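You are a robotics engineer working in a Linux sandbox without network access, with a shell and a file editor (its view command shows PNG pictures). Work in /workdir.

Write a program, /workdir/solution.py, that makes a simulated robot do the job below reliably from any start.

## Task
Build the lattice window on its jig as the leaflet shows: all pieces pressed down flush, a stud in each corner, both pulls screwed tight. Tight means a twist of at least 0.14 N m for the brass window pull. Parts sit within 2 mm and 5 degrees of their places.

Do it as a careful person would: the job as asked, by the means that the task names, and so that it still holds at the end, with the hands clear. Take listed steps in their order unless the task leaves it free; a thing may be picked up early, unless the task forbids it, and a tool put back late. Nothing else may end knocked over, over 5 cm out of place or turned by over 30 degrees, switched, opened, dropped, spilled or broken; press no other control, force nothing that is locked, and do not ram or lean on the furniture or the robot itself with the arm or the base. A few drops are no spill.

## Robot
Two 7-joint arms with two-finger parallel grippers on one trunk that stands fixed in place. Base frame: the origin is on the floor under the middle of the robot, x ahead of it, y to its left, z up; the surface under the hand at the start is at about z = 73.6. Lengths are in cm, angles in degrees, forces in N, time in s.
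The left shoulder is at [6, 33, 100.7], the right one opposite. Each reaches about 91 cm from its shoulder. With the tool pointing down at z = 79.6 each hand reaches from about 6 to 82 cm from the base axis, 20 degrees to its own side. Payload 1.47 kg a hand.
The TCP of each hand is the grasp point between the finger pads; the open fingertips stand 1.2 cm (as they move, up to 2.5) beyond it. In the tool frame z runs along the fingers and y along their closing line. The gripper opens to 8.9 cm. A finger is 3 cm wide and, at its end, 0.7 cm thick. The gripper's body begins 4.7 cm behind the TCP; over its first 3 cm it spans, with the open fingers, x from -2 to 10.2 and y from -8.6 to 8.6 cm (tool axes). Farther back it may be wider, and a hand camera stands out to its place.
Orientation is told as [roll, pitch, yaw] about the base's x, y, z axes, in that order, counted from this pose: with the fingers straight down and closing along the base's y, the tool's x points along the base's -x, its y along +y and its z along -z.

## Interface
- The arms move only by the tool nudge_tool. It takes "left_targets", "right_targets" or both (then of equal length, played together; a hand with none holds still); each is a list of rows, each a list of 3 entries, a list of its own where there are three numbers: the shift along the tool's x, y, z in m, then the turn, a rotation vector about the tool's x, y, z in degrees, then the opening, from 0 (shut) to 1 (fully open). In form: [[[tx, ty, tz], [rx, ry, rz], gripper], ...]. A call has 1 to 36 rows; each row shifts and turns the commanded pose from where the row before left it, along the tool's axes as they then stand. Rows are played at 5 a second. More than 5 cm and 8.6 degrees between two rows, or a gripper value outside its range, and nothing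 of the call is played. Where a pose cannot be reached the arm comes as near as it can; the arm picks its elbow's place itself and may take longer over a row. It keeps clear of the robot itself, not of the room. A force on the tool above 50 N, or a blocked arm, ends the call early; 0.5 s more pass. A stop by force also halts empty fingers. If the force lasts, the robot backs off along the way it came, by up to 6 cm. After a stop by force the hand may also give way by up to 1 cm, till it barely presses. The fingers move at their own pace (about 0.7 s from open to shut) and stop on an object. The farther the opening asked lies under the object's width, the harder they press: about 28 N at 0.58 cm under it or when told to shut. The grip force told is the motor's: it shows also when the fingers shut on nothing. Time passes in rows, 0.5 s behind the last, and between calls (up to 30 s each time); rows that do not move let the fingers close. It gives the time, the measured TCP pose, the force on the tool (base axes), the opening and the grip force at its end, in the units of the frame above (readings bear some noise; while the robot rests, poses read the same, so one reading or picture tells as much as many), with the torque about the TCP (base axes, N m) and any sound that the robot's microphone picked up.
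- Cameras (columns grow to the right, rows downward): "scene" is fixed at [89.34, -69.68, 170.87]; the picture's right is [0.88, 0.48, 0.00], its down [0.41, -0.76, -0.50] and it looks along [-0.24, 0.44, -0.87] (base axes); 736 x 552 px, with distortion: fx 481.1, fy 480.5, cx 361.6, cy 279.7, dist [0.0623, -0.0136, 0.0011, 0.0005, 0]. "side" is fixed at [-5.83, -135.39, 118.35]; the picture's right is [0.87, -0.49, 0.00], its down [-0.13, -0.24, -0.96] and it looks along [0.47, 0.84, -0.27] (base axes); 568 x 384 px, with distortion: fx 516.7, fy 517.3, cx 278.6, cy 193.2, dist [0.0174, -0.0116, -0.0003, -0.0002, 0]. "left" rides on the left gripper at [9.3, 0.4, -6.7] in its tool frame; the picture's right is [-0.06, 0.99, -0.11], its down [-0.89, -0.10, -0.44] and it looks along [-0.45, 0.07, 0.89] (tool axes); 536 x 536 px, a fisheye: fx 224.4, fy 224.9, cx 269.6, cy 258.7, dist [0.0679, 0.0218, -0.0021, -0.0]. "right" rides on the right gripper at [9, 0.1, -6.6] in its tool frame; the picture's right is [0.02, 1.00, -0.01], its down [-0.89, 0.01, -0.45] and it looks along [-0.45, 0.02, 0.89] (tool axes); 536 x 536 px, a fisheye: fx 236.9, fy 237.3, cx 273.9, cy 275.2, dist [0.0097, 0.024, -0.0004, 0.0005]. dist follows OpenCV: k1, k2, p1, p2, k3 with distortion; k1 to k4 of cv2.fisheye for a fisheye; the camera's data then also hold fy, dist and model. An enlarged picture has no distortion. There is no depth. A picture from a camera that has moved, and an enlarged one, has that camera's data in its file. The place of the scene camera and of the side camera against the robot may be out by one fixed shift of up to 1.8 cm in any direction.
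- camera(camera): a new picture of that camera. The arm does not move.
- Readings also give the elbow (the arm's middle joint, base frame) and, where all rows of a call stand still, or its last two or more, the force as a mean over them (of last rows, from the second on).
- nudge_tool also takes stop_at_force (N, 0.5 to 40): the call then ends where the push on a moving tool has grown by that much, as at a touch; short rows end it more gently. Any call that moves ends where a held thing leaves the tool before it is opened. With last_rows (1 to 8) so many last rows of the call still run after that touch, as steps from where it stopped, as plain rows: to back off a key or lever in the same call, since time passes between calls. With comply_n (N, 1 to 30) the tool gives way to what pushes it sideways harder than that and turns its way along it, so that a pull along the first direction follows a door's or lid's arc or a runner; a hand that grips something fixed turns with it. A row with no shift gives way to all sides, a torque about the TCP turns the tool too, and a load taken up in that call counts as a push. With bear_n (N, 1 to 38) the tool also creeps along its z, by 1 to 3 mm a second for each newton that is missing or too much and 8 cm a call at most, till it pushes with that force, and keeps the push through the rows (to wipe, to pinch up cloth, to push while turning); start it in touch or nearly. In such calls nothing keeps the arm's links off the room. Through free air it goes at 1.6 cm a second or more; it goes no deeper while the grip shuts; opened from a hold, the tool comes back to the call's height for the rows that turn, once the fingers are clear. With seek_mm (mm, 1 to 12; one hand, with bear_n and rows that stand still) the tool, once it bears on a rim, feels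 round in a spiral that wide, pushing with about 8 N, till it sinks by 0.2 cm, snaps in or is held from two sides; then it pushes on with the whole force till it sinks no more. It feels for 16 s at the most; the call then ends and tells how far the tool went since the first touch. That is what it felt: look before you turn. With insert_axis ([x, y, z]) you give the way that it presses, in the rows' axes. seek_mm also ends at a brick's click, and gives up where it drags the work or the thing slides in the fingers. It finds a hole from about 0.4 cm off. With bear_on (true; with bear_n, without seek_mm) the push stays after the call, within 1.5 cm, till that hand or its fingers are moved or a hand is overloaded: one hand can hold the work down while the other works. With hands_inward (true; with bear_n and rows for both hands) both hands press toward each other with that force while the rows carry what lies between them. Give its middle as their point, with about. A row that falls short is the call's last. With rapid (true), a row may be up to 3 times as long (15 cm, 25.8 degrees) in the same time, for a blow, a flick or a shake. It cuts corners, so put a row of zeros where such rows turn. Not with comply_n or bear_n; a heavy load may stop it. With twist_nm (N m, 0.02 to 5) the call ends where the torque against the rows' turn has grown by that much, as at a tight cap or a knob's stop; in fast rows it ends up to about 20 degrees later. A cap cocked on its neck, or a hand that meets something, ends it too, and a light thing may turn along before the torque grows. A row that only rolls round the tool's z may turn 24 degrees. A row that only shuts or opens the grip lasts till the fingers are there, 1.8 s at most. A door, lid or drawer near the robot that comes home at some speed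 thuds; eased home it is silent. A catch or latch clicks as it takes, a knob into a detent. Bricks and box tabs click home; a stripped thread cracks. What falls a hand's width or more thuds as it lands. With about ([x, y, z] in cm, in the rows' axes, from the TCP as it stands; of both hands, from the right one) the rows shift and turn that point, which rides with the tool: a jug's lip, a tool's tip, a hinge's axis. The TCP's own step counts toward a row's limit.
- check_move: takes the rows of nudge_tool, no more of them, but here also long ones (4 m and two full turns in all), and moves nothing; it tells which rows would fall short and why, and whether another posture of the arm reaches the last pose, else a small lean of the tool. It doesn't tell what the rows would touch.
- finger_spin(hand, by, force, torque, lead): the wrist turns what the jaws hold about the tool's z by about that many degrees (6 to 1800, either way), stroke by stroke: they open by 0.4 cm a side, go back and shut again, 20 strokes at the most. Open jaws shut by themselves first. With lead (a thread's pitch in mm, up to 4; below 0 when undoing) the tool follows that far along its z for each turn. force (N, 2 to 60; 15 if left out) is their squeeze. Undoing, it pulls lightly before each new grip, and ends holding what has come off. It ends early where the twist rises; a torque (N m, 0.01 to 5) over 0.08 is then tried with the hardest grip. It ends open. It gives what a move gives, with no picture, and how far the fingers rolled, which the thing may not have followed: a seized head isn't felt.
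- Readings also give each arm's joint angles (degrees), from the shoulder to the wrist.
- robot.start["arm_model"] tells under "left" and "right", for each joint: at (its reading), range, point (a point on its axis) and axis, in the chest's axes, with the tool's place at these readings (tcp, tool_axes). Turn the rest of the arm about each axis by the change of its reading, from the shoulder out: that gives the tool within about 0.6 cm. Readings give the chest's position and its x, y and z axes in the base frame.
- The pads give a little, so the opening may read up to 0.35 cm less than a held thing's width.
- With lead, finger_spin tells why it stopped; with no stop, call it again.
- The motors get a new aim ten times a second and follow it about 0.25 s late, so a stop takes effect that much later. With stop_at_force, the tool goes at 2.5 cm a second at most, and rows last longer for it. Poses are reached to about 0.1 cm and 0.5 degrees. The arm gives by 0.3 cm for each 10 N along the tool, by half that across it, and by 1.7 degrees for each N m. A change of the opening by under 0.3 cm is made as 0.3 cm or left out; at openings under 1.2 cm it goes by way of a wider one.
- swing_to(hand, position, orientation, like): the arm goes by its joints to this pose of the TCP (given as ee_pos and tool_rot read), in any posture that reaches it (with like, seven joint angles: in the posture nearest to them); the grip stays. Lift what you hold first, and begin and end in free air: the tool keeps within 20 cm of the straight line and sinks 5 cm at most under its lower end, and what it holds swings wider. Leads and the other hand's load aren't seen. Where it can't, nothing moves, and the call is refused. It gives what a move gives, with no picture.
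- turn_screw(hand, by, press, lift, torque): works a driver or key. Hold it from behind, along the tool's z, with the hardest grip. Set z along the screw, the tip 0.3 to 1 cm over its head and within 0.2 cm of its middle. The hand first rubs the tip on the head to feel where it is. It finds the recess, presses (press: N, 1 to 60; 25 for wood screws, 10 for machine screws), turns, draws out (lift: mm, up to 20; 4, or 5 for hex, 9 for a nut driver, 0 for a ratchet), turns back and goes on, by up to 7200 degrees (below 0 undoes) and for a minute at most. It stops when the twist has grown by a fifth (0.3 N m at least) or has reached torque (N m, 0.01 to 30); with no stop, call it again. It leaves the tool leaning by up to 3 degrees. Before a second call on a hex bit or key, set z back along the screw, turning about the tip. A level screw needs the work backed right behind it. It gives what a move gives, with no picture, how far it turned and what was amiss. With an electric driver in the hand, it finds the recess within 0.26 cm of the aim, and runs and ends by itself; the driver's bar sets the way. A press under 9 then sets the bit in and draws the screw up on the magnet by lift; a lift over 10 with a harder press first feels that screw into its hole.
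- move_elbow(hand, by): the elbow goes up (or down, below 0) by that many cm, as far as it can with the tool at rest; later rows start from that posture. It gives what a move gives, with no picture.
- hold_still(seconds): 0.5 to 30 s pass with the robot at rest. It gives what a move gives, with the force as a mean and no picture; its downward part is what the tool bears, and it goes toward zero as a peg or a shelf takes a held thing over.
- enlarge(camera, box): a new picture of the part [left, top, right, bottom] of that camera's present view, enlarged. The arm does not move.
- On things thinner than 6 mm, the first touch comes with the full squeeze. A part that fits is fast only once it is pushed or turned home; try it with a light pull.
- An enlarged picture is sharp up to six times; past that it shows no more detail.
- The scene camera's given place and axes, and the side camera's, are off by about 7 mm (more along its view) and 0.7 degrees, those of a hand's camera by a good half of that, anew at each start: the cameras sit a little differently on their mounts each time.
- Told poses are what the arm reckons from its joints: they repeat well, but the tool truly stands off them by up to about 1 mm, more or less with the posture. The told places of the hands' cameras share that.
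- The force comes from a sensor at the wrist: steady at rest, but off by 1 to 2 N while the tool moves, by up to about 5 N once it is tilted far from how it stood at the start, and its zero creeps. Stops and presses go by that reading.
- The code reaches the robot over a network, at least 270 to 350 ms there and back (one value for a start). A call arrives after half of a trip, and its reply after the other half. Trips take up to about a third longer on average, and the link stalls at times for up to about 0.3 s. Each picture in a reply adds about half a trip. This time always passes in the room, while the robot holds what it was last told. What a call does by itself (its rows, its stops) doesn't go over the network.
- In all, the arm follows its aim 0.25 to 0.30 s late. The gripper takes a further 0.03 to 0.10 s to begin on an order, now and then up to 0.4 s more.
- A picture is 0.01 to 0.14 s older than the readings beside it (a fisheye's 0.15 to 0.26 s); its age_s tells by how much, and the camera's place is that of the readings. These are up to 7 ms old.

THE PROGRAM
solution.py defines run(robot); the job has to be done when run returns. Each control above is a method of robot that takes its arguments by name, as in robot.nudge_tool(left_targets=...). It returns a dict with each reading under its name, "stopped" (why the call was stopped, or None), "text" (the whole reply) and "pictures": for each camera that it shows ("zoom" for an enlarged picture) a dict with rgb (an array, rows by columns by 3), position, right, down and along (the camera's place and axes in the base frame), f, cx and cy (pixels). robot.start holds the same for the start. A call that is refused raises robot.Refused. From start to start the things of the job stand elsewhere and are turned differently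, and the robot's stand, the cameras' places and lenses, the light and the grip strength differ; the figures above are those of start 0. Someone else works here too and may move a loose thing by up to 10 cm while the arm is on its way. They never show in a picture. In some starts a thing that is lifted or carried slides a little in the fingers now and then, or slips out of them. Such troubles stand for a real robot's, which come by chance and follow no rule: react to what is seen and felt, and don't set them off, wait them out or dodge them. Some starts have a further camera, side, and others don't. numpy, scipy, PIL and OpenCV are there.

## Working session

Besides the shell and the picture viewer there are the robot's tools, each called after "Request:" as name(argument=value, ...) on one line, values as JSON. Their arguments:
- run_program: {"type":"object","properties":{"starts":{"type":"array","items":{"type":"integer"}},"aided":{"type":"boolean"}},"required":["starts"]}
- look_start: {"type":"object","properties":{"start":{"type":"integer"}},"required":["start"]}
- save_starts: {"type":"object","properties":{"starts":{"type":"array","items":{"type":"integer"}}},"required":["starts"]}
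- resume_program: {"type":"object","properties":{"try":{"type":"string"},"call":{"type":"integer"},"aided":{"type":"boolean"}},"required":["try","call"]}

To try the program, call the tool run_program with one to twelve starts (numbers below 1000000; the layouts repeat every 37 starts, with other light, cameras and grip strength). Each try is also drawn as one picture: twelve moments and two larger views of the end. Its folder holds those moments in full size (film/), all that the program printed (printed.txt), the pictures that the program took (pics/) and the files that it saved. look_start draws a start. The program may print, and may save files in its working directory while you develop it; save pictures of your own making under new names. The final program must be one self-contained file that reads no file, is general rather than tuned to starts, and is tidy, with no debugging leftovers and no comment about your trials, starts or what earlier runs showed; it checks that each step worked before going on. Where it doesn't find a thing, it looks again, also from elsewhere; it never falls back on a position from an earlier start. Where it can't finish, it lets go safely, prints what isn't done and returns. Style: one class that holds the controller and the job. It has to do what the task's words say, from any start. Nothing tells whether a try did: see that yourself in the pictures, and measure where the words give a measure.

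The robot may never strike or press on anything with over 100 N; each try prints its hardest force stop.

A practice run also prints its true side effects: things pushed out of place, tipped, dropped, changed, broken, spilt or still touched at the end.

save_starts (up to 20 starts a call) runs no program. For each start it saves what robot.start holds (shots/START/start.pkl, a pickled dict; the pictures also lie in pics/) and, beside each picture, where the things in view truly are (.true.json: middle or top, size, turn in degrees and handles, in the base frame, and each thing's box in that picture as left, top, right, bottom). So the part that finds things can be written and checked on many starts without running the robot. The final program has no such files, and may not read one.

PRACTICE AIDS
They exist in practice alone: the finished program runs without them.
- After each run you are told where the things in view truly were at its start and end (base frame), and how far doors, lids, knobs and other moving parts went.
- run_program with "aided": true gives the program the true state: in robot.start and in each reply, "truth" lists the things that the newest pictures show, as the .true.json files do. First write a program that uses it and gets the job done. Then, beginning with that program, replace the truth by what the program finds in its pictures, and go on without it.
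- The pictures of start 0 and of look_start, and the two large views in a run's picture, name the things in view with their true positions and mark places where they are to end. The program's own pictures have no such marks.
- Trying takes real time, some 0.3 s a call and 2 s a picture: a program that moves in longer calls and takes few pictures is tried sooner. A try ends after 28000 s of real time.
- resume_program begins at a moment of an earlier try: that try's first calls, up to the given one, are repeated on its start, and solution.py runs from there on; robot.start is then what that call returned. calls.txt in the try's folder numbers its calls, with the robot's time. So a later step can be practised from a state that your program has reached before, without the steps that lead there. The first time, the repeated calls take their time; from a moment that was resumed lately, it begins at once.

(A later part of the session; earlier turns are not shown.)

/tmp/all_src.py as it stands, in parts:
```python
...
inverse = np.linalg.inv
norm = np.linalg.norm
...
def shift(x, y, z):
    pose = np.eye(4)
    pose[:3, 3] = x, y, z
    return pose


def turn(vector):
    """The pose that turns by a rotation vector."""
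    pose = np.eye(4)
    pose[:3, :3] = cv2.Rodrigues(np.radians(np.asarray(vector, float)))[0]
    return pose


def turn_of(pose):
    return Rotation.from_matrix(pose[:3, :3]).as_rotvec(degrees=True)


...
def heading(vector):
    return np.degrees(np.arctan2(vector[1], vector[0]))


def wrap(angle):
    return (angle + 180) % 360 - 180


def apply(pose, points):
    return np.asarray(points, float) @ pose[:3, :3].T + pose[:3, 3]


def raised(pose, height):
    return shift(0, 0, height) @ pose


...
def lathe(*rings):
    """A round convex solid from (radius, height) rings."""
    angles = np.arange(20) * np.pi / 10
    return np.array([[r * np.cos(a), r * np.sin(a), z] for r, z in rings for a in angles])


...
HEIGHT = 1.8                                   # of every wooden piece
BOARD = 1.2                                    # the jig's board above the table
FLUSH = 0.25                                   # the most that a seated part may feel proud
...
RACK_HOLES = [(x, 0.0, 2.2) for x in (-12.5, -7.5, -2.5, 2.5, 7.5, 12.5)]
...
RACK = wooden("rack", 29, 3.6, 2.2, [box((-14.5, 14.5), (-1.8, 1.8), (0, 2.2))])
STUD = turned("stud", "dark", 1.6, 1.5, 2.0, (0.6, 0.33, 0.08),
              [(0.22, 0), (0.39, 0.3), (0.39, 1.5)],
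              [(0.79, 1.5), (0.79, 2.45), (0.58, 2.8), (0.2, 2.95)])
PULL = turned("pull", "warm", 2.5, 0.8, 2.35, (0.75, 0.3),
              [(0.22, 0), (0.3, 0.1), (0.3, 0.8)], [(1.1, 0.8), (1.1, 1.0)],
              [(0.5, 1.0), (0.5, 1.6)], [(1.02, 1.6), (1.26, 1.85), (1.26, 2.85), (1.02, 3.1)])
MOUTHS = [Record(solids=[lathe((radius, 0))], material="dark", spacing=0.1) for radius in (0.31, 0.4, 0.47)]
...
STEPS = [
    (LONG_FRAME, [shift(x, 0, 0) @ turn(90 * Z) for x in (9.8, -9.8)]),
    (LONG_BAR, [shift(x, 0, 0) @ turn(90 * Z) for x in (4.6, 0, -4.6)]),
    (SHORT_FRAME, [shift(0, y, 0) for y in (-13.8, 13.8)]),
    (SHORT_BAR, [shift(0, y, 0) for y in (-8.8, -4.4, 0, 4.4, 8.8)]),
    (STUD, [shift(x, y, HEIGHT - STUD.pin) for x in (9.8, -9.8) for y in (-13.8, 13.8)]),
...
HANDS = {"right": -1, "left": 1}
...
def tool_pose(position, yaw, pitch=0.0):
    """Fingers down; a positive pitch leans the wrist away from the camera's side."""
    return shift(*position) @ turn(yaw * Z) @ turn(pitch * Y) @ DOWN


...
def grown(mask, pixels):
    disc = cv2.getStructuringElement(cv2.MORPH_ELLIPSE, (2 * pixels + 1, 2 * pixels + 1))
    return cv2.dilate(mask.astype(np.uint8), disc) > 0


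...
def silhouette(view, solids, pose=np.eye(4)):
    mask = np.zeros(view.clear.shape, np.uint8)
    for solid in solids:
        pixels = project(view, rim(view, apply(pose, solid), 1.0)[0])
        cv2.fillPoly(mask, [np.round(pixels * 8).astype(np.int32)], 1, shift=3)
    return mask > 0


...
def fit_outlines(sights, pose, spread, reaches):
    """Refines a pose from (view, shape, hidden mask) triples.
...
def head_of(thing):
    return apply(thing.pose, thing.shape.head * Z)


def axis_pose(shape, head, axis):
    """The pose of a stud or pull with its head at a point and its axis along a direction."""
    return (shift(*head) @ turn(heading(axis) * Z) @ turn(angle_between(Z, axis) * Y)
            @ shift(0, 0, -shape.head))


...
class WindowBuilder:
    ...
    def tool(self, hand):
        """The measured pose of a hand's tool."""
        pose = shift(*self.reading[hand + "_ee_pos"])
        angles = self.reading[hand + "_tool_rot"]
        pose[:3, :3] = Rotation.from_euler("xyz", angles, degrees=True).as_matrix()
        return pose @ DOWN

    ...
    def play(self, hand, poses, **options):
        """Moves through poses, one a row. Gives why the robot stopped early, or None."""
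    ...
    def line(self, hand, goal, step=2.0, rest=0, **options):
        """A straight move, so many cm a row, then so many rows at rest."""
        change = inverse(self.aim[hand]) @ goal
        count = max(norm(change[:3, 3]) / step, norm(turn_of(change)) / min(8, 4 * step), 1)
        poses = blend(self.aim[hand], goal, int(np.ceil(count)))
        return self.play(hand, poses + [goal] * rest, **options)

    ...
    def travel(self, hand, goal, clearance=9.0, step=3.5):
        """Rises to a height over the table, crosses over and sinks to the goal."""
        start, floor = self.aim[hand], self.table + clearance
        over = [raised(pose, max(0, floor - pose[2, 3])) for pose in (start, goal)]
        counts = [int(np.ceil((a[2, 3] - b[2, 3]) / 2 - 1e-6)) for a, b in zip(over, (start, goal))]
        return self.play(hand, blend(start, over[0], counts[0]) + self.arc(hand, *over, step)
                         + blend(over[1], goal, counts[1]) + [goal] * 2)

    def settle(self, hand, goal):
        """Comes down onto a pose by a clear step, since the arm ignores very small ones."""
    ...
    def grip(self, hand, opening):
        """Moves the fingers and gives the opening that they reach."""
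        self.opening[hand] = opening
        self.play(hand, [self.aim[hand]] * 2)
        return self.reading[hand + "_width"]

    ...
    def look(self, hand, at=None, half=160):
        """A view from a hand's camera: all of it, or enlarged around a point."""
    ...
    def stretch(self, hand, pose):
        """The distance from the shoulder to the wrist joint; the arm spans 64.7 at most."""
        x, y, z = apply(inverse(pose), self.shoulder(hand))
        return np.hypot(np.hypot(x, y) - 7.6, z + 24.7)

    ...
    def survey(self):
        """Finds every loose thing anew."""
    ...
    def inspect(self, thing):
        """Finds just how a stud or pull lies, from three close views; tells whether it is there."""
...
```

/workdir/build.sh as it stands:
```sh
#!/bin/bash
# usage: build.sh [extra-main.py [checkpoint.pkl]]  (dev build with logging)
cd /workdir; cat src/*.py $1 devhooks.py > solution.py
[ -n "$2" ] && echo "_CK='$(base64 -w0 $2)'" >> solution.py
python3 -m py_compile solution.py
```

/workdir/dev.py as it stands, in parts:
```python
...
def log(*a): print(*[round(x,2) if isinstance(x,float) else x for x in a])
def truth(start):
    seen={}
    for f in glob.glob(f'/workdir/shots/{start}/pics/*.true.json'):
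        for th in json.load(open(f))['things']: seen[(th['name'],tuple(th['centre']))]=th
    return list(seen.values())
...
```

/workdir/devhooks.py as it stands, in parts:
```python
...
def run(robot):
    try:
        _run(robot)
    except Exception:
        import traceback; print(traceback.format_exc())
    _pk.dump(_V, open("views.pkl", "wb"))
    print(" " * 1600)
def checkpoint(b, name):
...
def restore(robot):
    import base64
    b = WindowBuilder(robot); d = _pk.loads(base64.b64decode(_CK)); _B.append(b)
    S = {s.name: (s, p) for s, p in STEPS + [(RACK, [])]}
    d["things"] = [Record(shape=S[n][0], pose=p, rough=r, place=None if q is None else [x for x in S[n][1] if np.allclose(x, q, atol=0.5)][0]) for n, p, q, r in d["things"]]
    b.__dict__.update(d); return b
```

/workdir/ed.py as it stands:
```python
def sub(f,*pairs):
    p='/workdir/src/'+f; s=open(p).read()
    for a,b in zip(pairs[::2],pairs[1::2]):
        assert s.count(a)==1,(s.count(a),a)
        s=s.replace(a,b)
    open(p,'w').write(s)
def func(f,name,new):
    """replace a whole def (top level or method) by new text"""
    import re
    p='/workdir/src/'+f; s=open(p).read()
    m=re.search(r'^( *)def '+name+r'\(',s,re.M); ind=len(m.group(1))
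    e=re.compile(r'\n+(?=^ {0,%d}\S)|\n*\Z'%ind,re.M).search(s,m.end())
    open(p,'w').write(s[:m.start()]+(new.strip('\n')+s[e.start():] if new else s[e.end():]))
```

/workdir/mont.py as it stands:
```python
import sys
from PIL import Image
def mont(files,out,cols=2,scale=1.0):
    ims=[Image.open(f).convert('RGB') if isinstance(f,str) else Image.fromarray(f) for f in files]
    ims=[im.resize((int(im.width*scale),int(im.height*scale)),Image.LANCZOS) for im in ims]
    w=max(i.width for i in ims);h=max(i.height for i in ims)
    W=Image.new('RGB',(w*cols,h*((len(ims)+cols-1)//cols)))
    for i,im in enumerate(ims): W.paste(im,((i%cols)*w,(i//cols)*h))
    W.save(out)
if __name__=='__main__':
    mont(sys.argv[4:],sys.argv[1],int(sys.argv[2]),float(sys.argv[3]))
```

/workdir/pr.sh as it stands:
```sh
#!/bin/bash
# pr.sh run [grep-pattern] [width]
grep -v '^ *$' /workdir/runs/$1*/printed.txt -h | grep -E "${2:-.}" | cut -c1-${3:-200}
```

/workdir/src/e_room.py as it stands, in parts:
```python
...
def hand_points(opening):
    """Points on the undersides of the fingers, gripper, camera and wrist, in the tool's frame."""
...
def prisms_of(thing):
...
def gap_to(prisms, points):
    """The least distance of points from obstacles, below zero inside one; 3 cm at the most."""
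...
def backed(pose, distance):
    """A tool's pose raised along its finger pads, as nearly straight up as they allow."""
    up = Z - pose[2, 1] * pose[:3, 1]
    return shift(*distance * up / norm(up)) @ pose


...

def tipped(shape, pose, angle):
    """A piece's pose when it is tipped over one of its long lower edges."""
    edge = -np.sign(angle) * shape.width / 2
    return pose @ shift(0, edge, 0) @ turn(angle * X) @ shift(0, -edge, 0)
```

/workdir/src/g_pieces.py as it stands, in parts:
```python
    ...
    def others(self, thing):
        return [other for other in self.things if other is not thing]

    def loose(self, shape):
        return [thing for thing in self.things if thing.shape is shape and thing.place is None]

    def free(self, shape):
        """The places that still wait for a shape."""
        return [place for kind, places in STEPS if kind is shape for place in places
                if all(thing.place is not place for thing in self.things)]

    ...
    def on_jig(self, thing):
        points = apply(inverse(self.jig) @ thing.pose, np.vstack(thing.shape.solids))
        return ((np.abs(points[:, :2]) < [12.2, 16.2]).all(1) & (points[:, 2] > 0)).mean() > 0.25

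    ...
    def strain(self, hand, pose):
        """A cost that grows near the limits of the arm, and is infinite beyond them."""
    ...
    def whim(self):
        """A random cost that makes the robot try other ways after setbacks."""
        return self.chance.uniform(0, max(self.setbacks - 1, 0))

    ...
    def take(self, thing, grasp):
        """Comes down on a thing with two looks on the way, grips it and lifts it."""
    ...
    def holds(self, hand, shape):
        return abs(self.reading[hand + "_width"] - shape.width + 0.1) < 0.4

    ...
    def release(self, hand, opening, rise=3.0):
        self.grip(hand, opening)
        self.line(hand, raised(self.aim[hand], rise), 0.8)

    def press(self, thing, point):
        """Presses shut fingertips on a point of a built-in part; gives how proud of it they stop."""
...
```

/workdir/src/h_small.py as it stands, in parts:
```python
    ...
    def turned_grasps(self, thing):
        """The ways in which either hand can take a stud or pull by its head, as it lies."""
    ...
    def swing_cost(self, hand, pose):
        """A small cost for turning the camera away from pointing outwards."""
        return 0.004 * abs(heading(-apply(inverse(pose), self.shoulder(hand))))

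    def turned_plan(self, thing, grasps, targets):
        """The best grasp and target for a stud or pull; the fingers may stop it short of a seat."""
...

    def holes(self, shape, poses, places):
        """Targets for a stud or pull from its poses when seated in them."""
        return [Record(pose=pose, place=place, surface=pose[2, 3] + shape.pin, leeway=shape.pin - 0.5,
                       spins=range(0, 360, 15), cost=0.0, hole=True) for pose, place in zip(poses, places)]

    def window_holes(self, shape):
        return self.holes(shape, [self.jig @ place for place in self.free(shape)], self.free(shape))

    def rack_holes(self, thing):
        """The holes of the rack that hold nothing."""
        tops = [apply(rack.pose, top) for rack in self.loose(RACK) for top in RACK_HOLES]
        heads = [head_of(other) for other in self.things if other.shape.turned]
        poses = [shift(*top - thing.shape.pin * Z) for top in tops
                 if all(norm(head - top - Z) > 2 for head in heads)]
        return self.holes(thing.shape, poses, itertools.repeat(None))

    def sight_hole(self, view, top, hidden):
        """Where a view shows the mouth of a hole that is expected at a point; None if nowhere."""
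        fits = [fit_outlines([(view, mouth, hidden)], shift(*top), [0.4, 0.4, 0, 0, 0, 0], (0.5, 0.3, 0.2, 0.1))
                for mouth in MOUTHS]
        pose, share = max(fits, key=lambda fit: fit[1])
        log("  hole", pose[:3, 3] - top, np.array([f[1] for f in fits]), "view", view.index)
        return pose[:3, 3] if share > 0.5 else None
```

View /workdir/m1.png

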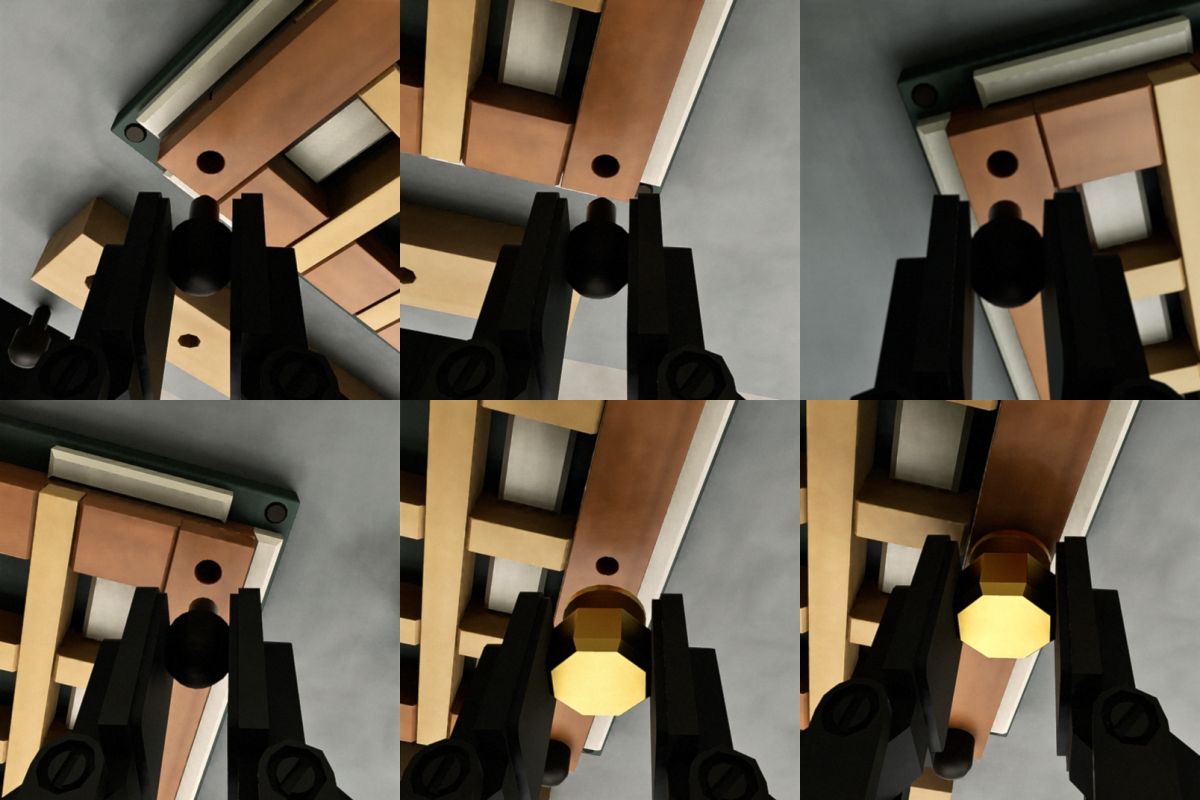

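```bash
cd /workdir && tail -1 runs/012*/calls.txt; cat > x_spin.py <<'E'

def run(robot):
    b=restore(robot); hand='right'
    seat=b.jig[2,3]+HEIGHT-PULL.pin+PULL.head-0.75+2.5
    def txt(): log('   >',b.tool(hand)[2,3]-seat,b.reading[hand+'_tool_rot'],[l for l in b.reading['text'].split('\n') if not l.startswith(('left_','right_','chest','clock','right joints'))], b.reading[hand+'_contact_force'], b.reading[hand+'_wrist_torque'], b.reading[hand+'_width'])
    txt()
    b.line(hand,raised(b.aim[hand],0.15),rest=2); txt()
    for i in range(4):
        b.reading=robot.finger_spin(hand=hand,by=360,lead=1.0); txt()
    b.reading=robot.finger_spin(hand=hand,by=180,lead=1.0,torque=0.2); txt()
    print({k:v for k,v in b.reading.items() if not k.startswith(('left_','right_','text'))})
    b.look(hand,apply(b.tool(hand),2*Z),60)
    b.reading=robot.finger_spin(hand=hand,by=180,lead=1.0,torque=0.35); txt()
    b.reading=robot.finger_spin(hand=hand,by=180,lead=1.0,torque=0.6); txt()
    b.reading=robot.finger_spin(hand=hand,by=180,lead=1.0,torque=1.5); txt()
E
./build.sh x_spin.py runs/012_start18/ck_pull.pkl; sed -i 's/    print(" " \* 1600)/    print(("." + " " * 79 + "\\n") * 12 + "end")/' devhooks.py;  ./build.sh x_spin.py runs/012_start18/ck_pull.pkl; python3 -c "
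from dev import *
print(truth(18)[-1])"
```

```text
574 1141.1 s enlarge
{'name': 'iron corner stud', 'centre': [43.4, 11.5, 75.1], 'size': [1.6, 1.6, 3.0], 'yaw': -79.0, 'tilt': 0, 'foot_top_z': [73.6, 76.5], 'box': [200, 196, 213, 209]}
```

Request:
resume_program(try="012_start18", call=573, aided=true)

```text
start 18: the program ran to its end; ended at 1164 s after 12 calls; force stops 0; side effects: lw short is still touched; picture: runs/013_start18/film.png
truly, at the start (base frame, cm): long frame piece middle [58.3, -35.4, 74.5], turned 179.0 degrees; long frame piece middle [61.8, 25.0, 74.5], turned -4.0 degrees; long lattice bar middle [63.9, 30.9, 74.5], turned 2.0 degrees; long lattice bar middle [65.4, -27.5, 74.5], turned -6.0 degrees; long lattice bar middle [68.8, 49.8, 74.5], turned 34.0 degrees; short frame piece middle [54.8, -41.1, 74.5], turned -175.0 degrees; short frame piece middle [67.1, 35.4, 74.5], turned 177.0 degrees; short lattice bar middle [63.7, -31.6, 74.5], turned 0.0 degrees; short lattice bar middle [57.1, 19.6, 74.5], turned -173.0 degrees; short lattice bar middle [65.8, -18.9, 74.5], turned 4.0 degrees; short lattice bar middle [69.8, -54.0, 74.5], turned -2.0 degrees; short lattice bar middle [59.0, -47.2, 74.5], turned 9.0 degrees; iron corner stud middle [44.9, -6.3, 75.1], turned 67.0 degrees; iron corner stud middle [51.5, -21.0, 75.1], turned -79.0 degrees; iron corner stud middle [44.1, -13.2, 75.1], turned -140.0 degrees; iron corner stud middle [43.4, 11.5, 75.1], turned -79.0 degrees
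truly, at the end (base frame, cm): long frame piece middle [76.6, -0.7, 75.7], turned -90.0 degrees; long frame piece middle [57.0, -0.6, 75.7], turned -90.0 degrees; long lattice bar middle [66.8, -0.7, 75.7], turned -90.0 degrees; long lattice bar middle [62.2, -0.7, 75.7], turned 90.0 degrees; long lattice bar middle [71.4, -0.7, 75.7], turned -90.0 degrees; short frame piece middle [66.7, -14.5, 75.7], turned 180.0 degrees; short frame piece middle [66.9, 13.1, 75.7], turned 180.0 degrees; short lattice bar middle [66.8, -0.7, 75.7], turned 0.0 degrees; short lattice bar middle [66.9, 8.1, 75.7], turned 180.0 degrees; short lattice bar middle [66.8, 3.7, 75.7], turned 0.0 degrees; short lattice bar middle [66.8, -9.5, 75.7], turned 0.0 degrees; short lattice bar middle [66.8, -5.1, 75.7], turned 0.0 degrees; iron corner stud middle [76.5, -14.5, 76.4], turned 81.0 degrees; iron corner stud middle [57.1, 13.1, 76.5], turned -50.0 degrees; iron corner stud middle [56.9, -14.5, 76.4], turned -155.0 degrees; iron corner stud middle [76.7, 13.0, 76.5], turned -62.0 degrees
 180.0, 'tilt': 0, 'foot_top_z': [74.8, 76.6]}, {'name': 'short lattice bar', 'centre': [66.8, 3.7, 75.7], 'size': [22.0, 1.2, 1.8], 'yaw': 0.0, 'tilt': 0, 'foot_top_z': [74.8, 76.6]}, {'name': 'short lattice bar', 'centre': [66.8, -9.5, 75.7], 'size': [22.0, 1.2, 1.8], 'yaw': 0.0, 'tilt': 0, 'foot_top_z': [74.8, 76.6]}, {'name': 'short lattice bar', 'centre': [66.8, -5.1, 75.7], 'size': [22.0, 1.2, 1.8], 'yaw': 0.0, 'tilt': 0, 'foot_top_z': [74.8, 76.6]}, {'name': 'iron corner stud', 'centre': [76.5, -14.5, 76.4], 'size': [1.6, 1.6, 3.0], 'yaw': 81.0, 'tilt': 0, 'foot_top_z': [75.0, 77.9]}, {'name': 'iron corner stud', 'centre': [57.1, 13.1, 76.5], 'size': [1.6, 1.6, 3.0], 'yaw': -50.0, 'tilt': 0, 'foot_top_z':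 [75.0, 77.9]}, {'name': 'iron corner stud', 'centre': [56.9, -14.5, 76.4], 'size': [1.6, 1.6, 3.0], 'yaw': -155.0, 'tilt': 0, 'foot_top_z': [75.0, 77.9]}, {'name': 'iron corner stud', 'centre': [76.7, 13.0, 76.5], 'size': [1.6, 1.6, 3.0], 'yaw': -62.0, 'tilt': 0, 'foot_top_z': [75.0, 77.9]}], 'pictures': {}}
[1160]    > -0.86 [0.2, -2.0, -166.5] ['fingers rolled: 0.0', 'strokes: 0', 'stopped: the jaws are shut, and hold nothing'] [0.0, -0.5, 0.2] [0.09, 0.0, 0.02] 0.0
[1162]    > -0.86 [0.2, -2.0, -166.5] ['fingers rolled: 0.0', 'strokes: 0', 'stopped: the jaws are shut, and hold nothing'] [0.1, -0.5, -0.1] [0.09, 0.01, 0.02] 0.0
[1164]    > -0.86 [0.2, -2.0, -166.5] ['fingers rolled: 0.0', 'strokes: 0', 'stopped: the jaws are shut, and hold nothing'] [0.0, -0.8, 0.0] [0.13, 0.01, 0.01] 0.0
.                                                                               
.                                                                               
.                                                                               
.                                                                               
.                                                                               
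.                                                                               
.                                                                               
.                                                                               
.                                                                               
.                                                                               
.                                                                               
.                                                                               
end
```

```bash
cd /workdir && ./pr.sh 013 . 420
```

```text
[1143]    > -0.87 [0.3, -1.6, -166.8] ['the right tool went since the first touch: [-0.56, 0.19, -0.01]'] [1.1, -3.9, 7.6] [0.03, -0.18, -0.03] 0.0
[1145]    > -0.88 [0.3, -1.8, -166.6] [] [1.7, -3.3, 6.3] [0.02, -0.15, -0.03] 0.0
[1147]    > -0.86 [0.2, -2.0, -166.5] ['fingers rolled: 0.0', 'strokes: 0', 'stopped: the jaws are shut, and hold nothing'] [-0.3, -0.9, 0.8] [0.09, -0.03, 0.01] 0.0
[1150]    > -0.86 [0.2, -2.0, -166.5] ['fingers rolled: 0.0', 'strokes: 0', 'stopped: the jaws are shut, and hold nothing'] [-0.1, -0.7, 0.0] [0.11, -0.03, 0.01] 0.0
[1152]    > -0.86 [0.2, -2.0, -166.5] ['fingers rolled: 0.0', 'strokes: 0', 'stopped: the jaws are shut, and hold nothing'] [-0.3, -0.6, -0.1] [0.1, -0.06, 0.01] 0.0
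[1154]    > -0.86 [0.2, -2.0, -166.5] ['fingers rolled: 0.0', 'strokes: 0', 'stopped: the jaws are shut, and hold nothing'] [-0.2, -0.6, -0.1] [0.1, -0.02, 0.02] 0.0
[1157]    > -0.86 [0.2, -2.0, -166.5] ['fingers rolled: 0.0', 'strokes: 0', 'stopped: the jaws are shut, and hold nothing'] [-0.1, -0.7, 0.5] [0.11, -0.01, 0.02] 0.0
{'stopped': 'the jaws are shut, and hold nothing', 'clock': 1156.7, 'chest position': [0.0, -0.01, 100.7], 'chest axes': [[1.0, 0.0, 0.0], [0.0, 1.0, 0.0], [0.0, 0.0, 1.0]], 'fingers rolled': 0.0, 'strokes': 0, 'truth': [{'name': 'long frame piece', 'centre': [76.6, -0.7, 75.7], 'size': [30.0, 2.4, 1.8], 'yaw': -90.0, 'tilt': 0, 'foot_top_z': [74.8, 76.6]}, {'name': 'long frame piece', 'centre': [57.0, -0.6, 75.7], '
[1160]    > -0.86 [0.2, -2.0, -166.5] ['fingers rolled: 0.0', 'strokes: 0', 'stopped: the jaws are shut, and hold nothing'] [0.0, -0.5, 0.2] [0.09, 0.0, 0.02] 0.0
[1162]    > -0.86 [0.2, -2.0, -166.5] ['fingers rolled: 0.0', 'strokes: 0', 'stopped: the jaws are shut, and hold nothing'] [0.1, -0.5, -0.1] [0.09, 0.01, 0.02] 0.0
[1164]    > -0.86 [0.2, -2.0, -166.5] ['fingers rolled: 0.0', 'strokes: 0', 'stopped: the jaws are shut, and hold nothing'] [0.0, -0.8, 0.0] [0.13, 0.01, 0.01] 0.0
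.                                                                               
.                                                                               
.                                                                               
.                                                                               
.                                                                               
.                                                                               
.                                                                               
.                                                                               
.                                                                               
.                                                                               
.                                                                               
.                                                                               
end
```

```bash
cd /workdir && python3 - <<'E'
from ed import *
s=open('src/h_small.py').read()
s=s[:s.index('    def holes(')]+'''    def window_holes(self, shape):
        return [hole(shape, self.jig @ place, 0, place) for place in self.free(shape)]

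    def rack_holes(self, thing):
        """The rack's empty holes; none for a thing that is in one already."""
        tops = [apply(rack.pose, top) for rack in self.loose(RACK) for top in RACK_HOLES]
        if any(norm(apply(thing.pose, thing.shape.pin * Z) - top) < 0.7 for top in tops):
            return []
        heads = [head_of(other) for other in self.others(thing) if other.shape.turned]
        return [hole(thing.shape, shift(*top - thing.shape.pin * Z), 5 + 0.04 * abs(top[1]))
                for top in tops if all(norm(head - top - Z) > 2.3 for head in heads)]

    def beds(self, thing):
        """Free spots to lay a stud or pull on its side, such that a leaning hand can take it up."""
        shape, obstacles, spots = thing.shape, self.obstacles(thing), []
        leaning = tool_pose(shape.head * Z, 0, -35) @ shift(0.9, 0, -2.4)
        for x, y in itertools.product(range(-9, 4, 3), range(-42, 43, 3)):
            spot = apply(self.jig, [x, y, 0 if abs(y) < 17 else -BOARD])
            if gap_to(obstacles, spot + lathe((0, 0.3), (1.5, 0.3), (3, 0.3))) > 0.25:
                for yaw in range(0, 360, 30):
                    pose = axis_pose(shape, spot + 1.3 * Z, turn(yaw * Z)[:3, 0]) @ leaning
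                    cost = min(self.strain(hand, pose) + 3 * self.swing_cost(hand, pose) for hand in HANDS)
                    if cost < 4 and gap_to(obstacles, apply(pose, hand_points(4.0))) > 0.5:
                        spots.append((cost + 0.04 * abs(y) + self.whim(), yaw, *spot))
        beds = []
        for (cost, yaw, *spot), tilt in itertools.product(sorted(spots)[:40], (90, 106)):
            pose = turn(yaw * Z) @ turn(tilt * Y) @ shift(0, 0, -shape.head)
            pose = shift(*spot) @ raised(pose, -apply(pose, np.vstack(shape.solids))[:, 2].min())
            beds.append(Record(pose=pose, place=None, surface=spot[2], leeway=0.55, spins=(0, 180),
                               cost=12 + cost + 0.02 * tilt, mouth=None))
        return beds

    def next_move(self, thing, goals):
        """A move into one of the goals, else to the rack, else onto its side for a better grasp."""
        grasps = self.turned_grasps(thing)
        plan = self.turned_plan(thing, grasps, goals + self.rack_holes(thing))
        if plan.cost > 16 and grasps:
            plan = min(plan, self.turned_plan(thing, grasps, self.beds(thing)), key=lambda plan: plan.cost)
        return plan

    def sight_hole(self, view, mouth, hidden):
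        """Where a view shows the mouth of a hole that is expected at a point; None if nowhere."""
        pose, share = max((fit_outlines([(view, disc, hidden)], shift(*mouth), [0.4, 0.4, 0, 0, 0, 0],
                                        (0.6, 0.4, 0.2, 0.1)) for disc in MOUTHS), key=lambda fit: fit[1])
        log("  hole", pose[:3, 3] - mouth, share, "view", view.index)
        return pose[:3, 3] if share > 0.6 else None

    def sight_held_turned(self, view, thing, hold):
        """How the hand truly holds a stud or pull, if it has plainly slid in the fingers."""
        guess = view.tool @ inverse(hold)
        pose, share = fit_outlines([(view, thing.shape, None)], guess, [0.4, 0.03, 0.1, 0.5, 6, 0],
                                   (0.6, 0.4, 0.25, 0.12))
        log("  in hand", (inverse(guess) @ pose)[:3, 3], turn_of(inverse(guess) @ pose), share)
        return inverse(pose) @ view.tool if share > 0.7 and norm((pose - guess)[:3, 3]) > 0.25 else hold

    def skirt(self, hand, goal):
        """Carries a small part round the window, whose cells it could not be fetched out of."""
        start, end = apply(inverse(self.jig), [self.aim[hand][:3, 3], goal[:3, 3]])[:, :2]
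        corners = [np.array([-14.5, side * 18.5]) for side in (1, -1)]
        beside = np.array([end[0], np.sign(end[1]) * 18.5])
        routes = [[*way, *last] for count in range(3) for way in itertools.permutations(corners, count)
                  for last in ([], [beside])]

        def length(route):
            legs = list(zip([start] + route, route + [end]))
            crossed = sum((np.abs(np.linspace(a, b, 40)) < [9, 12.5]).all(1).any() for a, b in legs)
            return sum(norm(b - a) + 1 for a, b in legs) + 100 * crossed

        for point in min(routes, key=length):
            via = shift(*self.jig[:3, :2] @ (point - end)) @ goal
            via[2, 3] = self.table + 9
            if self.stretch(hand, via) < 64:
                self.travel(hand, via, step=3.0)

    def set_turned(self, thing, plan):
        """Carries a held stud or pull to its target, lowers it and lets go."""
        hand, hold, shape, target = plan.grasp.hand, plan.grasp.plain_hold, thing.shape, plan.target
        seat, depth = plan.seat, shape.pin - plan.short
        if target.place is not None:
            self.skirt(hand, seat @ hold)
        self.travel(hand, raised(seat @ hold, depth + 2.2), step=3.0)
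        if not self.holds(hand, shape):
            return False
        if target.mouth is not None:
            view = self.look(hand, target.mouth + 1.5 * Z, 80)
            hold = self.sight_held_turned(view, thing, hold)
            hidden = grown(silhouette(view, shape.solids, view.tool @ inverse(hold)), 4)
            mouth = self.sight_hole(view, target.mouth, hidden)
            if mouth is not None:
                seat = shift(*mouth - target.mouth) @ seat
            elif target.place is None:
                self.put_back(hand, thing.pose @ plan.grasp.hold, plan.grasp.opening)
                return False
        goal = seat @ hold
        self.settle(hand, raised(goal, depth + 0.5))
        self.line(hand, goal, 0.2, rest=1, stop_at_force=4)
        log("  lowered", (self.tool(hand) - goal)[:3, 3], "of", depth, self.reading[hand + "_contact_force"])
        if target.mouth is not None and (self.tool(hand) - goal)[2, 3] > depth - 0.3:
            self.play(hand, [self.aim[hand]] * 2, bear_n=8, seek_mm=5, insert_axis=(-goal[2, :3]).tolist())
            self.aim[hand] = self.tool(hand)
            log("  SOUGHT", (self.tool(hand) - goal)[:3, 3], self.reading["stopped"])
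        held = self.holds(hand, shape)
        self.release(hand, plan.opening)
        thing.pose = raised(seat, -plan.short)
        return held

    def put_back(self, hand, pose, opening):
        """Sets what a hand holds down where it came from."""
        self.travel(hand, raised(pose, 2.5))
        self.line(hand, pose, 0.2, stop_at_force=4)
        self.release(hand, opening)

    def move_turned(self, thing, plan):
        """Carries out a move of a stud or pull; tells whether it worked."""
        log("move", thing.shape.name, plan.cost, "from", head_of(thing), thing.pose[:3, 2], "to", plan.seat[:3, 3], plan.seat[:3, 2], plan.short, plan.opening)
        done = self.take(thing, plan.grasp) and self.set_turned(thing, plan)
        if done and plan.target.place is None:
            done = self.inspect(thing)
        elif done:
            thing.place = plan.target.place
            done = self.screw(thing) if thing.shape is PULL else self.press_stud(thing)
        if not done:
            self.things = self.others(thing)
        return done

    def press_stud(self, thing):
        return abs(self.press(thing, STUD.height * Z) + 0.1) < FLUSH

    def add_turned(self, shape):
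        """Moves one loose stud or pull on towards a hole in the window."""
        moves = [(thing, self.next_move(thing, self.window_holes(shape))) for thing in self.loose(shape)]
        thing, plan = min(moves, key=lambda move: move[1].cost)
        return plan.cost < np.inf and self.move_turned(thing, plan)

    def clearing_move(self):
        """A move of a stud or pull that stands on the jig or touches a loose piece, if there is one."""
        pieces = [part for shape, _ in STEPS[:4] for piece in self.loose(shape) for part in prisms_of(piece)]
        for thing in self.loose(PULL) + self.loose(STUD) if pieces else ():
            touching = gap_to(np.array(pieces), apply(thing.pose, np.vstack(thing.shape.solids))) < 0.2
            if self.on_jig(thing) or touching and abs(thing.pose[2, 2]) > 0.3:
                plan = self.next_move(thing, [])
                if plan.cost < (np.inf if self.on_jig(thing) else 22):
                    return thing, plan
        return None
'''
open('src/h_small.py','w').write(s)
sub('e_room.py','''def tipped(''','''def hole(shape, pose, cost, place=None):
    """A target for a stud or pull, from the pose that it has when seated there."""
    mouth = apply(pose, shape.pin * Z)
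    return Record(pose=pose, place=place, mouth=mouth, surface=mouth[2], leeway=shape.pin - 0.5,
                  spins=range(0, 360, 15), cost=cost)


def tipped(''')
sub('g_pieces.py','''        self.grip(hand, opening)
        self.line(hand, raised(self.aim[hand], rise), 0.8)''','''        self.grip(hand, opening)
        self.line(hand, backed(self.aim[hand], rise), 0.8)''')
E
cat > x_spin.py <<'E'

    def screw(b,thing):
        hand=b.active; robot=b.robot
        seat=b.jig[2,3]+HEIGHT-PULL.pin+PULL.head-0.75+2.5
        def txt(): log('   >',b.tool(hand)[2,3]-seat,b.reading[hand+'_tool_rot'],[l for l in b.reading['text'].split('\n') if not l.startswith(('left_','right_','chest','clock','right joints','left joints'))], b.reading[hand+'_contact_force'], b.reading[hand+'_wrist_torque'], b.reading[hand+'_width'])
        b.line(hand,raised(b.aim[hand],-3),0.5,rest=2); txt()
        b.look(hand,apply(b.tool(hand),2*Z),60)
        for i in range(4):
            b.reading=robot.finger_spin(hand=hand,by=360,lead=1.0); txt()
        b.reading=robot.finger_spin(hand=hand,by=180,lead=1.0,torque=0.2); txt()
        b.look(hand,apply(b.tool(hand),2*Z),60)
        for t in (0.35,0.6,1.5):
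            b.reading=robot.finger_spin(hand=hand,by=180,lead=1.0,torque=t); txt()
        return True

def run(robot):
    b=restore(robot)
    for i in range(3):
        if b.add_turned(PULL): break
        b.survey()
E
sed -i 's/    print(("." .*/    print("_" * 1500)/' devhooks.py; ./build.sh x_spin.py runs/011_start18/ck_pieces.pkl
```

```text
(no output)
```

Request:
resume_program(try="011_start18", call=442)

```text
start 18: the program ran to its end; ended at 1045 s after 32 calls; force stops 0; side effects: none; picture: runs/014_start18/film.png
truly, at the start (base frame, cm): long frame piece middle [58.3, -35.4, 74.5], turned 179.0 degrees; long frame piece middle [61.8, 25.0, 74.5], turned -4.0 degrees; long lattice bar middle [63.9, 30.9, 74.5], turned 2.0 degrees; long lattice bar middle [65.4, -27.5, 74.5], turned -6.0 degrees; long lattice bar middle [68.8, 49.8, 74.5], turned 34.0 degrees; short frame piece middle [54.8, -41.1, 74.5], turned -175.0 degrees; short frame piece middle [67.1, 35.4, 74.5], turned 177.0 degrees; short lattice bar middle [63.7, -31.6, 74.5], turned 0.0 degrees; short lattice bar middle [57.1, 19.6, 74.5], turned -173.0 degrees; short lattice bar middle [65.8, -18.9, 74.5], turned 4.0 degrees; short lattice bar middle [69.8, -54.0, 74.5], turned -2.0 degrees; short lattice bar middle [59.0, -47.2, 74.5], turned 9.0 degrees; iron corner stud middle [44.9, -6.3, 75.1], turned 67.0 degrees; iron corner stud middle [51.5, -21.0, 75.1], turned -79.0 degrees; iron corner stud middle [44.1, -13.2, 75.1], turned -140.0 degrees; iron corner stud middle [43.4, 11.5, 75.1], turned -79.0 degrees
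truly, at the end (base frame, cm): long frame piece middle [76.6, -0.7, 75.7], turned -90.0 degrees; long frame piece middle [57.0, -0.6, 75.7], turned -90.0 degrees; long lattice bar middle [66.8, -0.7, 75.7], turned -90.0 degrees; long lattice bar middle [62.2, -0.7, 75.7], turned 90.0 degrees; long lattice bar middle [71.4, -0.7, 75.7], turned -90.0 degrees; short frame piece middle [66.7, -14.5, 75.7], turned 179.0 degrees; short frame piece middle [66.9, 13.1, 75.7], turned 180.0 degrees; short lattice bar middle [66.8, -0.7, 75.7], turned 0.0 degrees; short lattice bar middle [66.9, 8.1, 75.7], turned 180.0 degrees; short lattice bar middle [66.9, 3.7, 75.7], turned 0.0 degrees; short lattice bar middle [66.8, -9.5, 75.7], turned 0.0 degrees; short lattice bar middle [66.8, -5.1, 75.7], turned 0.0 degrees; iron corner stud middle [44.9, -6.3, 75.1], turned 67.0 degrees; iron corner stud middle [51.5, -21.0, 75.1], turned -79.0 degrees; iron corner stud middle [44.1, -13.2, 75.1], turned -140.0 degrees; iron corner stud middle [43.4, 11.5, 75.1], turned -79.0 degrees
1 [-0.3, -0.2, 14.7] ['fingers rolled: 360.0', 'strokes: 3'] [0.4, -0.2, -0.2] [0.03, 0.05, 0.01] 3.8
[950]    > 0.18 [-0.5, -0.3, 74.4] ['fingers rolled: 360.0', 'strokes: 4'] [-0.1, -0.2, 0.1] [0.04, -0.02, 0.01] 3.85
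[970]    > 0.18 [-0.2, -0.5, 53.5] ['fingers rolled: 22.0', 'strokes: 3', 'stopped: it turns too hard, or the strokes slip, at about 0.48 N m'] [0.0, -0.2, 0.0] [0.05, 0.0, 0.01] 3.8
[987]    > 0.17 [-0.3, -0.5, 51.4] ['fingers rolled: 2.0', 'strokes: 2', 'stopped: the twist at the wrist rose to the torque asked for'] [0.0, -0.6, -0.1] [0.1, 0.0, 0.01] 3.92
[1009]    > 0.18 [-0.3, 0.3, -170.6] ['fingers rolled: 33.0', 'strokes: 3', 'stopped: the twist at the wrist rose to the torque asked for'] [0.0, -0.2, 0.1] [0.04, 0.0, 0.01] 3.95
[1028]    > 0.19 [-0.1, 0.3, -170.9] ['fingers rolled: 180.0', 'strokes: 3'] [-0.2, -0.4, -0.2] [0.07, -0.04, 0.01] 3.88
[1045]    > 0.18 [-0.1, 0.3, -171.6] ['fingers rolled: 180.0', 'strokes: 3'] [0.0, -0.6, -0.2] [0.09, 0.0, 0.02] 3.85
____________________________________________________________________________________________________________________________________________________________________________________________________________________________________________________________________________________________________________________________________________________________________________________________________________________________________________________________________________________________________________________________________________________________________________________________________________________________________________________________________________________________________________________________________________________________________________________________________________________________________________________________________________________________________________________________________________________________________________________________________________________________________________________________________________________________________________________________________________________________________________________________________________________________________________________________________________________________________________________________________________________________________________________________________________________________________________________________________________________________________________________________________________________________
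```

```bash
cd /workdir && sed -i "s/grep -v '^ \*\$'/grep -v '^[ _]*\$'/" pr.sh; ./pr.sh 014 . 360
```

```text
[833] move pull 0.02 from [ 50.58 -31.11  75.95] [0. 0. 1.] to [ 66.88 -14.59  75.88] [0. 0. 1.] 0 4.2
[833] take pull right (180, 0, 0, 0.75, 0.5) 4.2
[839]   seen [ 0.01 -0.02  0.  ] [0. 0. 0.] 0.95
[845]   seen [-0.02  0.02  0.  ] [0. 0. 0.] 0.94
[850]   closed  2.6 [-0.02  0.07  0.06]
[855]   in hand [-0.02  0.    0.03] [-0.07  0.38  0.  ] 0.4
[855]   hole [-0.05 -0.05  0.  ] 1.0 view 2
[863]   lowered [0.04 0.06 0.39] of 0.8 [0.5, 0.2, 0.2]
[868]    > 0.36 [-0.1, -0.2, -165.2] [] [0.1, -0.3, 0.3] [0.06, 0.01, 0.01] 4.2
[888]    > 0.34 [-0.1, 0.0, 14.9] ['fingers rolled: 360.0', 'strokes: 3'] [0.2, -0.6, -0.1] [0.1, 0.03, 0.01] 3.8
[916]    > 0.31 [-0.3, -0.2, 14.7] ['fingers rolled: 360.0', 'strokes: 3'] [0.4, -0.2, -0.2] [0.03, 0.05, 0.01] 3.8
[950]    > 0.18 [-0.5, -0.3, 74.4] ['fingers rolled: 360.0', 'strokes: 4'] [-0.1, -0.2, 0.1] [0.04, -0.02, 0.01] 3.85
[970]    > 0.18 [-0.2, -0.5, 53.5] ['fingers rolled: 22.0', 'strokes: 3', 'stopped: it turns too hard, or the strokes slip, at about 0.48 N m'] [0.0, -0.2, 0.0] [0.05, 0.0, 0.01] 3.8
[987]    > 0.17 [-0.3, -0.5, 51.4] ['fingers rolled: 2.0', 'strokes: 2', 'stopped: the twist at the wrist rose to the torque asked for'] [0.0, -0.6, -0.1] [0.1, 0.0, 0.01] 3.92
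[1009]    > 0.18 [-0.3, 0.3, -170.6] ['fingers rolled: 33.0', 'strokes: 3', 'stopped: the twist at the wrist rose to the torque asked for'] [0.0, -0.2, 0.1] [0.04, 0.0, 0.01] 3.95
[1028]    > 0.19 [-0.1, 0.3, -170.9] ['fingers rolled: 180.0', 'strokes: 3'] [-0.2, -0.4, -0.2] [0.07, -0.04, 0.01] 3.88
[1045]    > 0.18 [-0.1, 0.3, -171.6] ['fingers rolled: 180.0', 'strokes: 3'] [0.0, -0.6, -0.2] [0.09, 0.0, 0.02] 3.85
```

```bash
cd /workdir && cat > x_spin.py <<'E'

    def screw(b,thing):
        hand=b.active; robot=b.robot
        def txt(a): log('   >',a,b.reading[hand+'_tool_rot'][2],[l[:70] for l in b.reading['text'].split('\n') if not l.startswith(('left_','right_','chest','clock','right joints','left joints'))], b.reading[hand+'_contact_force'], b.reading[hand+'_wrist_torque'][2], b.reading[hand+'_width'],b.reading[hand+'_grasp_force'])
        hold=tool_pose((PULL.head+0.2)*Z,0,0)@shift(0,0,0.75-2.5)
        P=lambda a: shift(*thing.pose[:3,3])@turn(a*Z)@hold
        b.opening[hand]=3.6
        b.travel(hand,raised(P(240),2),clearance=0); b.line(hand,P(240),0.5,rest=1)
        for i in range(12):
            b.grip(hand,0.0)
            st=b.play(hand,[P(240-5*k) for k in range(1,28)],twist_nm=0.08); txt(i)
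            if st: break
            b.grip(hand,3.6); b.play(hand,[P(105+22.5*k) for k in range(1,7)])
        a=heading(-b.tool(hand)[:3,0])
        b.grip(hand,3.6); a+=45*((250-a%360)//45); b.line(hand,P(a),rest=2); txt('open'); b.grip(hand,0.0); txt('shut')
        out=[]
        for k in range(1,50):
            b.play(hand,[P(a-k*1.5)]*3); out.append((round(wrap(a-b.reading[hand+'_tool_rot'][2]),1),b.reading[hand+'_wrist_torque'][2],b.reading[hand+'_width']))
            if 'sound' in b.reading['text'] or 'crack' in b.reading['text']: txt('sound')
        log(*['%.0f:%.2f:%.2f'%o for o in out])
        b.grip(hand,3.6)
        return True

def run(robot):
    b=restore(robot)
    for i in range(3):
        if b.add_turned(PULL): break
        b.survey()
E
sed -i 's/    print("_" .*/    print(" " * 1500 + ".")/' devhooks.py; sed -i 's/\[ _\]/[ _.]/' pr.sh; ./build.sh x_spin.py runs/011_start18/ck_pieces.pkl
```

```text
(no output)
```

Request:
resume_program(try="011_start18", call=442)

```text
start 18: the program ran to its end; ended at 1038 s after 106 calls; force stops 0; side effects: none; picture: runs/015_start18/film.png
truly, at the start (base frame, cm): long frame piece middle [58.3, -35.4, 74.5], turned 179.0 degrees; long frame piece middle [61.8, 25.0, 74.5], turned -4.0 degrees; long lattice bar middle [63.9, 30.9, 74.5], turned 2.0 degrees; long lattice bar middle [65.4, -27.5, 74.5], turned -6.0 degrees; long lattice bar middle [68.8, 49.8, 74.5], turned 34.0 degrees; short frame piece middle [54.8, -41.1, 74.5], turned -175.0 degrees; short frame piece middle [67.1, 35.4, 74.5], turned 177.0 degrees; short lattice bar middle [63.7, -31.6, 74.5], turned 0.0 degrees; short lattice bar middle [57.1, 19.6, 74.5], turned -173.0 degrees; short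 lattice bar middle [65.8, -18.9, 74.5], turned 4.0 degrees; short lattice bar middle [69.8, -54.0, 74.5], turned -2.0 degrees; short lattice bar middle [59.0, -47.2, 74.5], turned 9.0 degrees; iron corner stud middle [44.9, -6.3, 75.1], turned 67.0 degrees; iron corner stud middle [51.5, -21.0, 75.1], turned -79.0 degrees; iron corner stud middle [44.1, -13.2, 75.1], turned -140.0 degrees; iron corner stud middle [43.4, 11.5, 75.1], turned -79.0 degrees
truly, at the end (base frame, cm): long frame piece middle [76.6, -0.7, 75.7], turned -90.0 degrees; long frame piece middle [57.0, -0.6, 75.7], turned -90.0 degrees; long lattice bar middle [66.8, -0.7, 75.7], turned -90.0 degrees; long lattice bar middle [62.2, -0.7, 75.7], turned 90.0 degrees; long lattice bar middle [71.4, -0.7, 75.7], turned -90.0 degrees; short frame piece middle [66.7, -14.5, 75.7], turned 179.0 degrees; short frame piece middle [66.9, 13.1, 75.7], turned 180.0 degrees; short lattice bar middle [66.9, -0.7, 75.7], turned 0.0 degrees; short lattice bar middle [66.9, 8.1, 75.7], turned 180.0 degrees; short lattice bar middle [66.9, 3.7, 75.7], turned 0.0 degrees; short lattice bar middle [66.8, -9.5, 75.7], turned 0.0 degrees; short lattice bar middle [66.8, -5.1, 75.7], turned 0.0 degrees; iron corner stud middle [44.9, -6.3, 75.1], turned 67.0 degrees; iron corner stud middle [51.5, -21.0, 75.1], turned -79.0 degrees; iron corner stud middle [44.1, -13.2, 75.1], turned -140.0 degrees; iron corner stud middle [43.4, 11.5, 75.1], turned -79.0 degrees
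 2.48 25.2
[937]    > 5 105.1 [] [0.1, 0.0, 0.0] 0.03 2.48 24.8
[948]    > 6 104.9 [] [0.7, 2.0, -0.1] 0.04 2.48 25.4
[959]    > 7 124.8 ['stopped in row 25 (right hand): the torque grew by the amount asked; t'] [-0.1, 0.4, 0.0] -0.1 2.48 24.8
[964]    > open -145.1 [] [-0.2, -0.2, 0.1] 0.01 3.6 0.0
[966]    > shut -145.1 [] [-0.2, -0.2, 0.3] 0.01 2.48 24.4
[1036] 1:0.12:2.48 3:0.13:2.48 4:0.16:2.48 6:0.18:2.48 7:0.19:2.48 9:0.20:2.48 10:0.22:2.48 11:0.22:2.48 13:0.23:2.48 15:0.21:2.48 16:0.26:2.48 18:0.24:2.48 19:0.25:2.48 21:0.21:2.48 22:0.38:2.52 23:0.46:2.52 25:0.44:2.55 26:0.38:2.60 28:0.37:2.60 29:0.36:2.60 31:0.35:2.65 32:0.31:2.65 34:0.31:2.67 35:0.31:2.67 37:0.28:2.67 39:0.27:2.67 40:0.23:2.67 42:0.22:2.67 43:0.22:2.67 44:0.21:2.67 46:0.16:2.67 48:0.16:2.67 49:0.14:2.67 50:0.12:2.67 52:0.09:2.65 54:0.08:2.65 55:0.06:2.65 57:0.05:2.60 58:0.03:2.60 60:0.00:2.55 61:0.00:2.52 63:0.09:2.52 64:0.20:2.48 66:0.25:2.48 67:0.36:2.52 68:0.46:2.52 69:0.48:2.55 71:0.40:2.55 73:0.36:2.60
                                                                                                                                                                                                                                                                                                                                                                                                                                                                                                                                                                                                                                                                                                                                                                                                                                                                                                                                                                                                                                                                                                                                                                                                                                                                                                                                                                                                                                                          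                                                                                                  .
```

```bash
cd /workdir && ./pr.sh 015 . 1000 | grep -v -E "seen|take"
```

```text
[833] move pull 0.02 from [ 50.58 -31.11  75.95] [0. 0. 1.] to [ 66.88 -14.59  75.88] [0. 0. 1.] 0 4.2
[850]   closed  2.48 [ 0.04  0.05 -0.05]
[855]   in hand [0.14 0.01 0.04] [-0.08  1.68  0.  ] 0.41
[855]   hole [-0.04 -0.04  0.  ] 1.0 view 2
[863]   lowered [-0.02  0.05  0.33] of 0.8 [0.4, 0.1, 0.5]
[878]    > 0 104.7 [] [0.0, 0.2, -0.1] 0.01 2.48 24.6
[889]    > 1 104.9 [] [0.4, 1.0, -0.1] 0.01 2.48 25.4
[901]    > 2 104.8 [] [0.3, 0.8, -0.1] 0.0 2.48 24.9
[913]    > 3 104.9 [] [0.3, 0.5, -0.3] -0.01 2.48 25.0
[926]    > 4 104.9 [] [-0.1, 0.3, -0.2] 0.03 2.48 25.2
[937]    > 5 105.1 [] [0.1, 0.0, 0.0] 0.03 2.48 24.8
[948]    > 6 104.9 [] [0.7, 2.0, -0.1] 0.04 2.48 25.4
[959]    > 7 124.8 ['stopped in row 25 (right hand): the torque grew by the amount asked; t'] [-0.1, 0.4, 0.0] -0.1 2.48 24.8
[964]    > open -145.1 [] [-0.2, -0.2, 0.1] 0.01 3.6 0.0
[966]    > shut -145.1 [] [-0.2, -0.2, 0.3] 0.01 2.48 24.4
[1036] 1:0.12:2.48 3:0.13:2.48 4:0.16:2.48 6:0.18:2.48 7:0.19:2.48 9:0.20:2.48 10:0.22:2.48 11:0.22:2.48 13:0.23:2.48 15:0.21:2.48 16:0.26:2.48 18:0.24:2.48 19:0.25:2.48 21:0.21:2.48 22:0.38:2.52 23:0.46:2.52 25:0.44:2.55 26:0.38:2.60 28:0.37:2.60 29:0.36:2.60 31:0.35:2.65 32:0.31:2.65 34:0.31:2.67 35:0.31:2.67 37:0.28:2.67 39:0.27:2.67 40:0.23:2.67 42:0.22:2.67 43:0.22:2.67 44:0.21:2.67 46:0.16:2.67 48:0.16:2.67 49:0.14:2.67 50:0.12:2.67 52:0.09:2.65 54:0.08:2.65 55:0.06:2.65 57:0.05:2.60 58:0.03:2.60 60:0.00:2.55 61:0.00:2.52 63:0.09:2.52 64:0.20:2.48 66:0.25:2.48 67:0.36:2.52 68:0.46:2.52 69:0.48:2.55 71:0.40:2.55 73:0.36:2.60
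```

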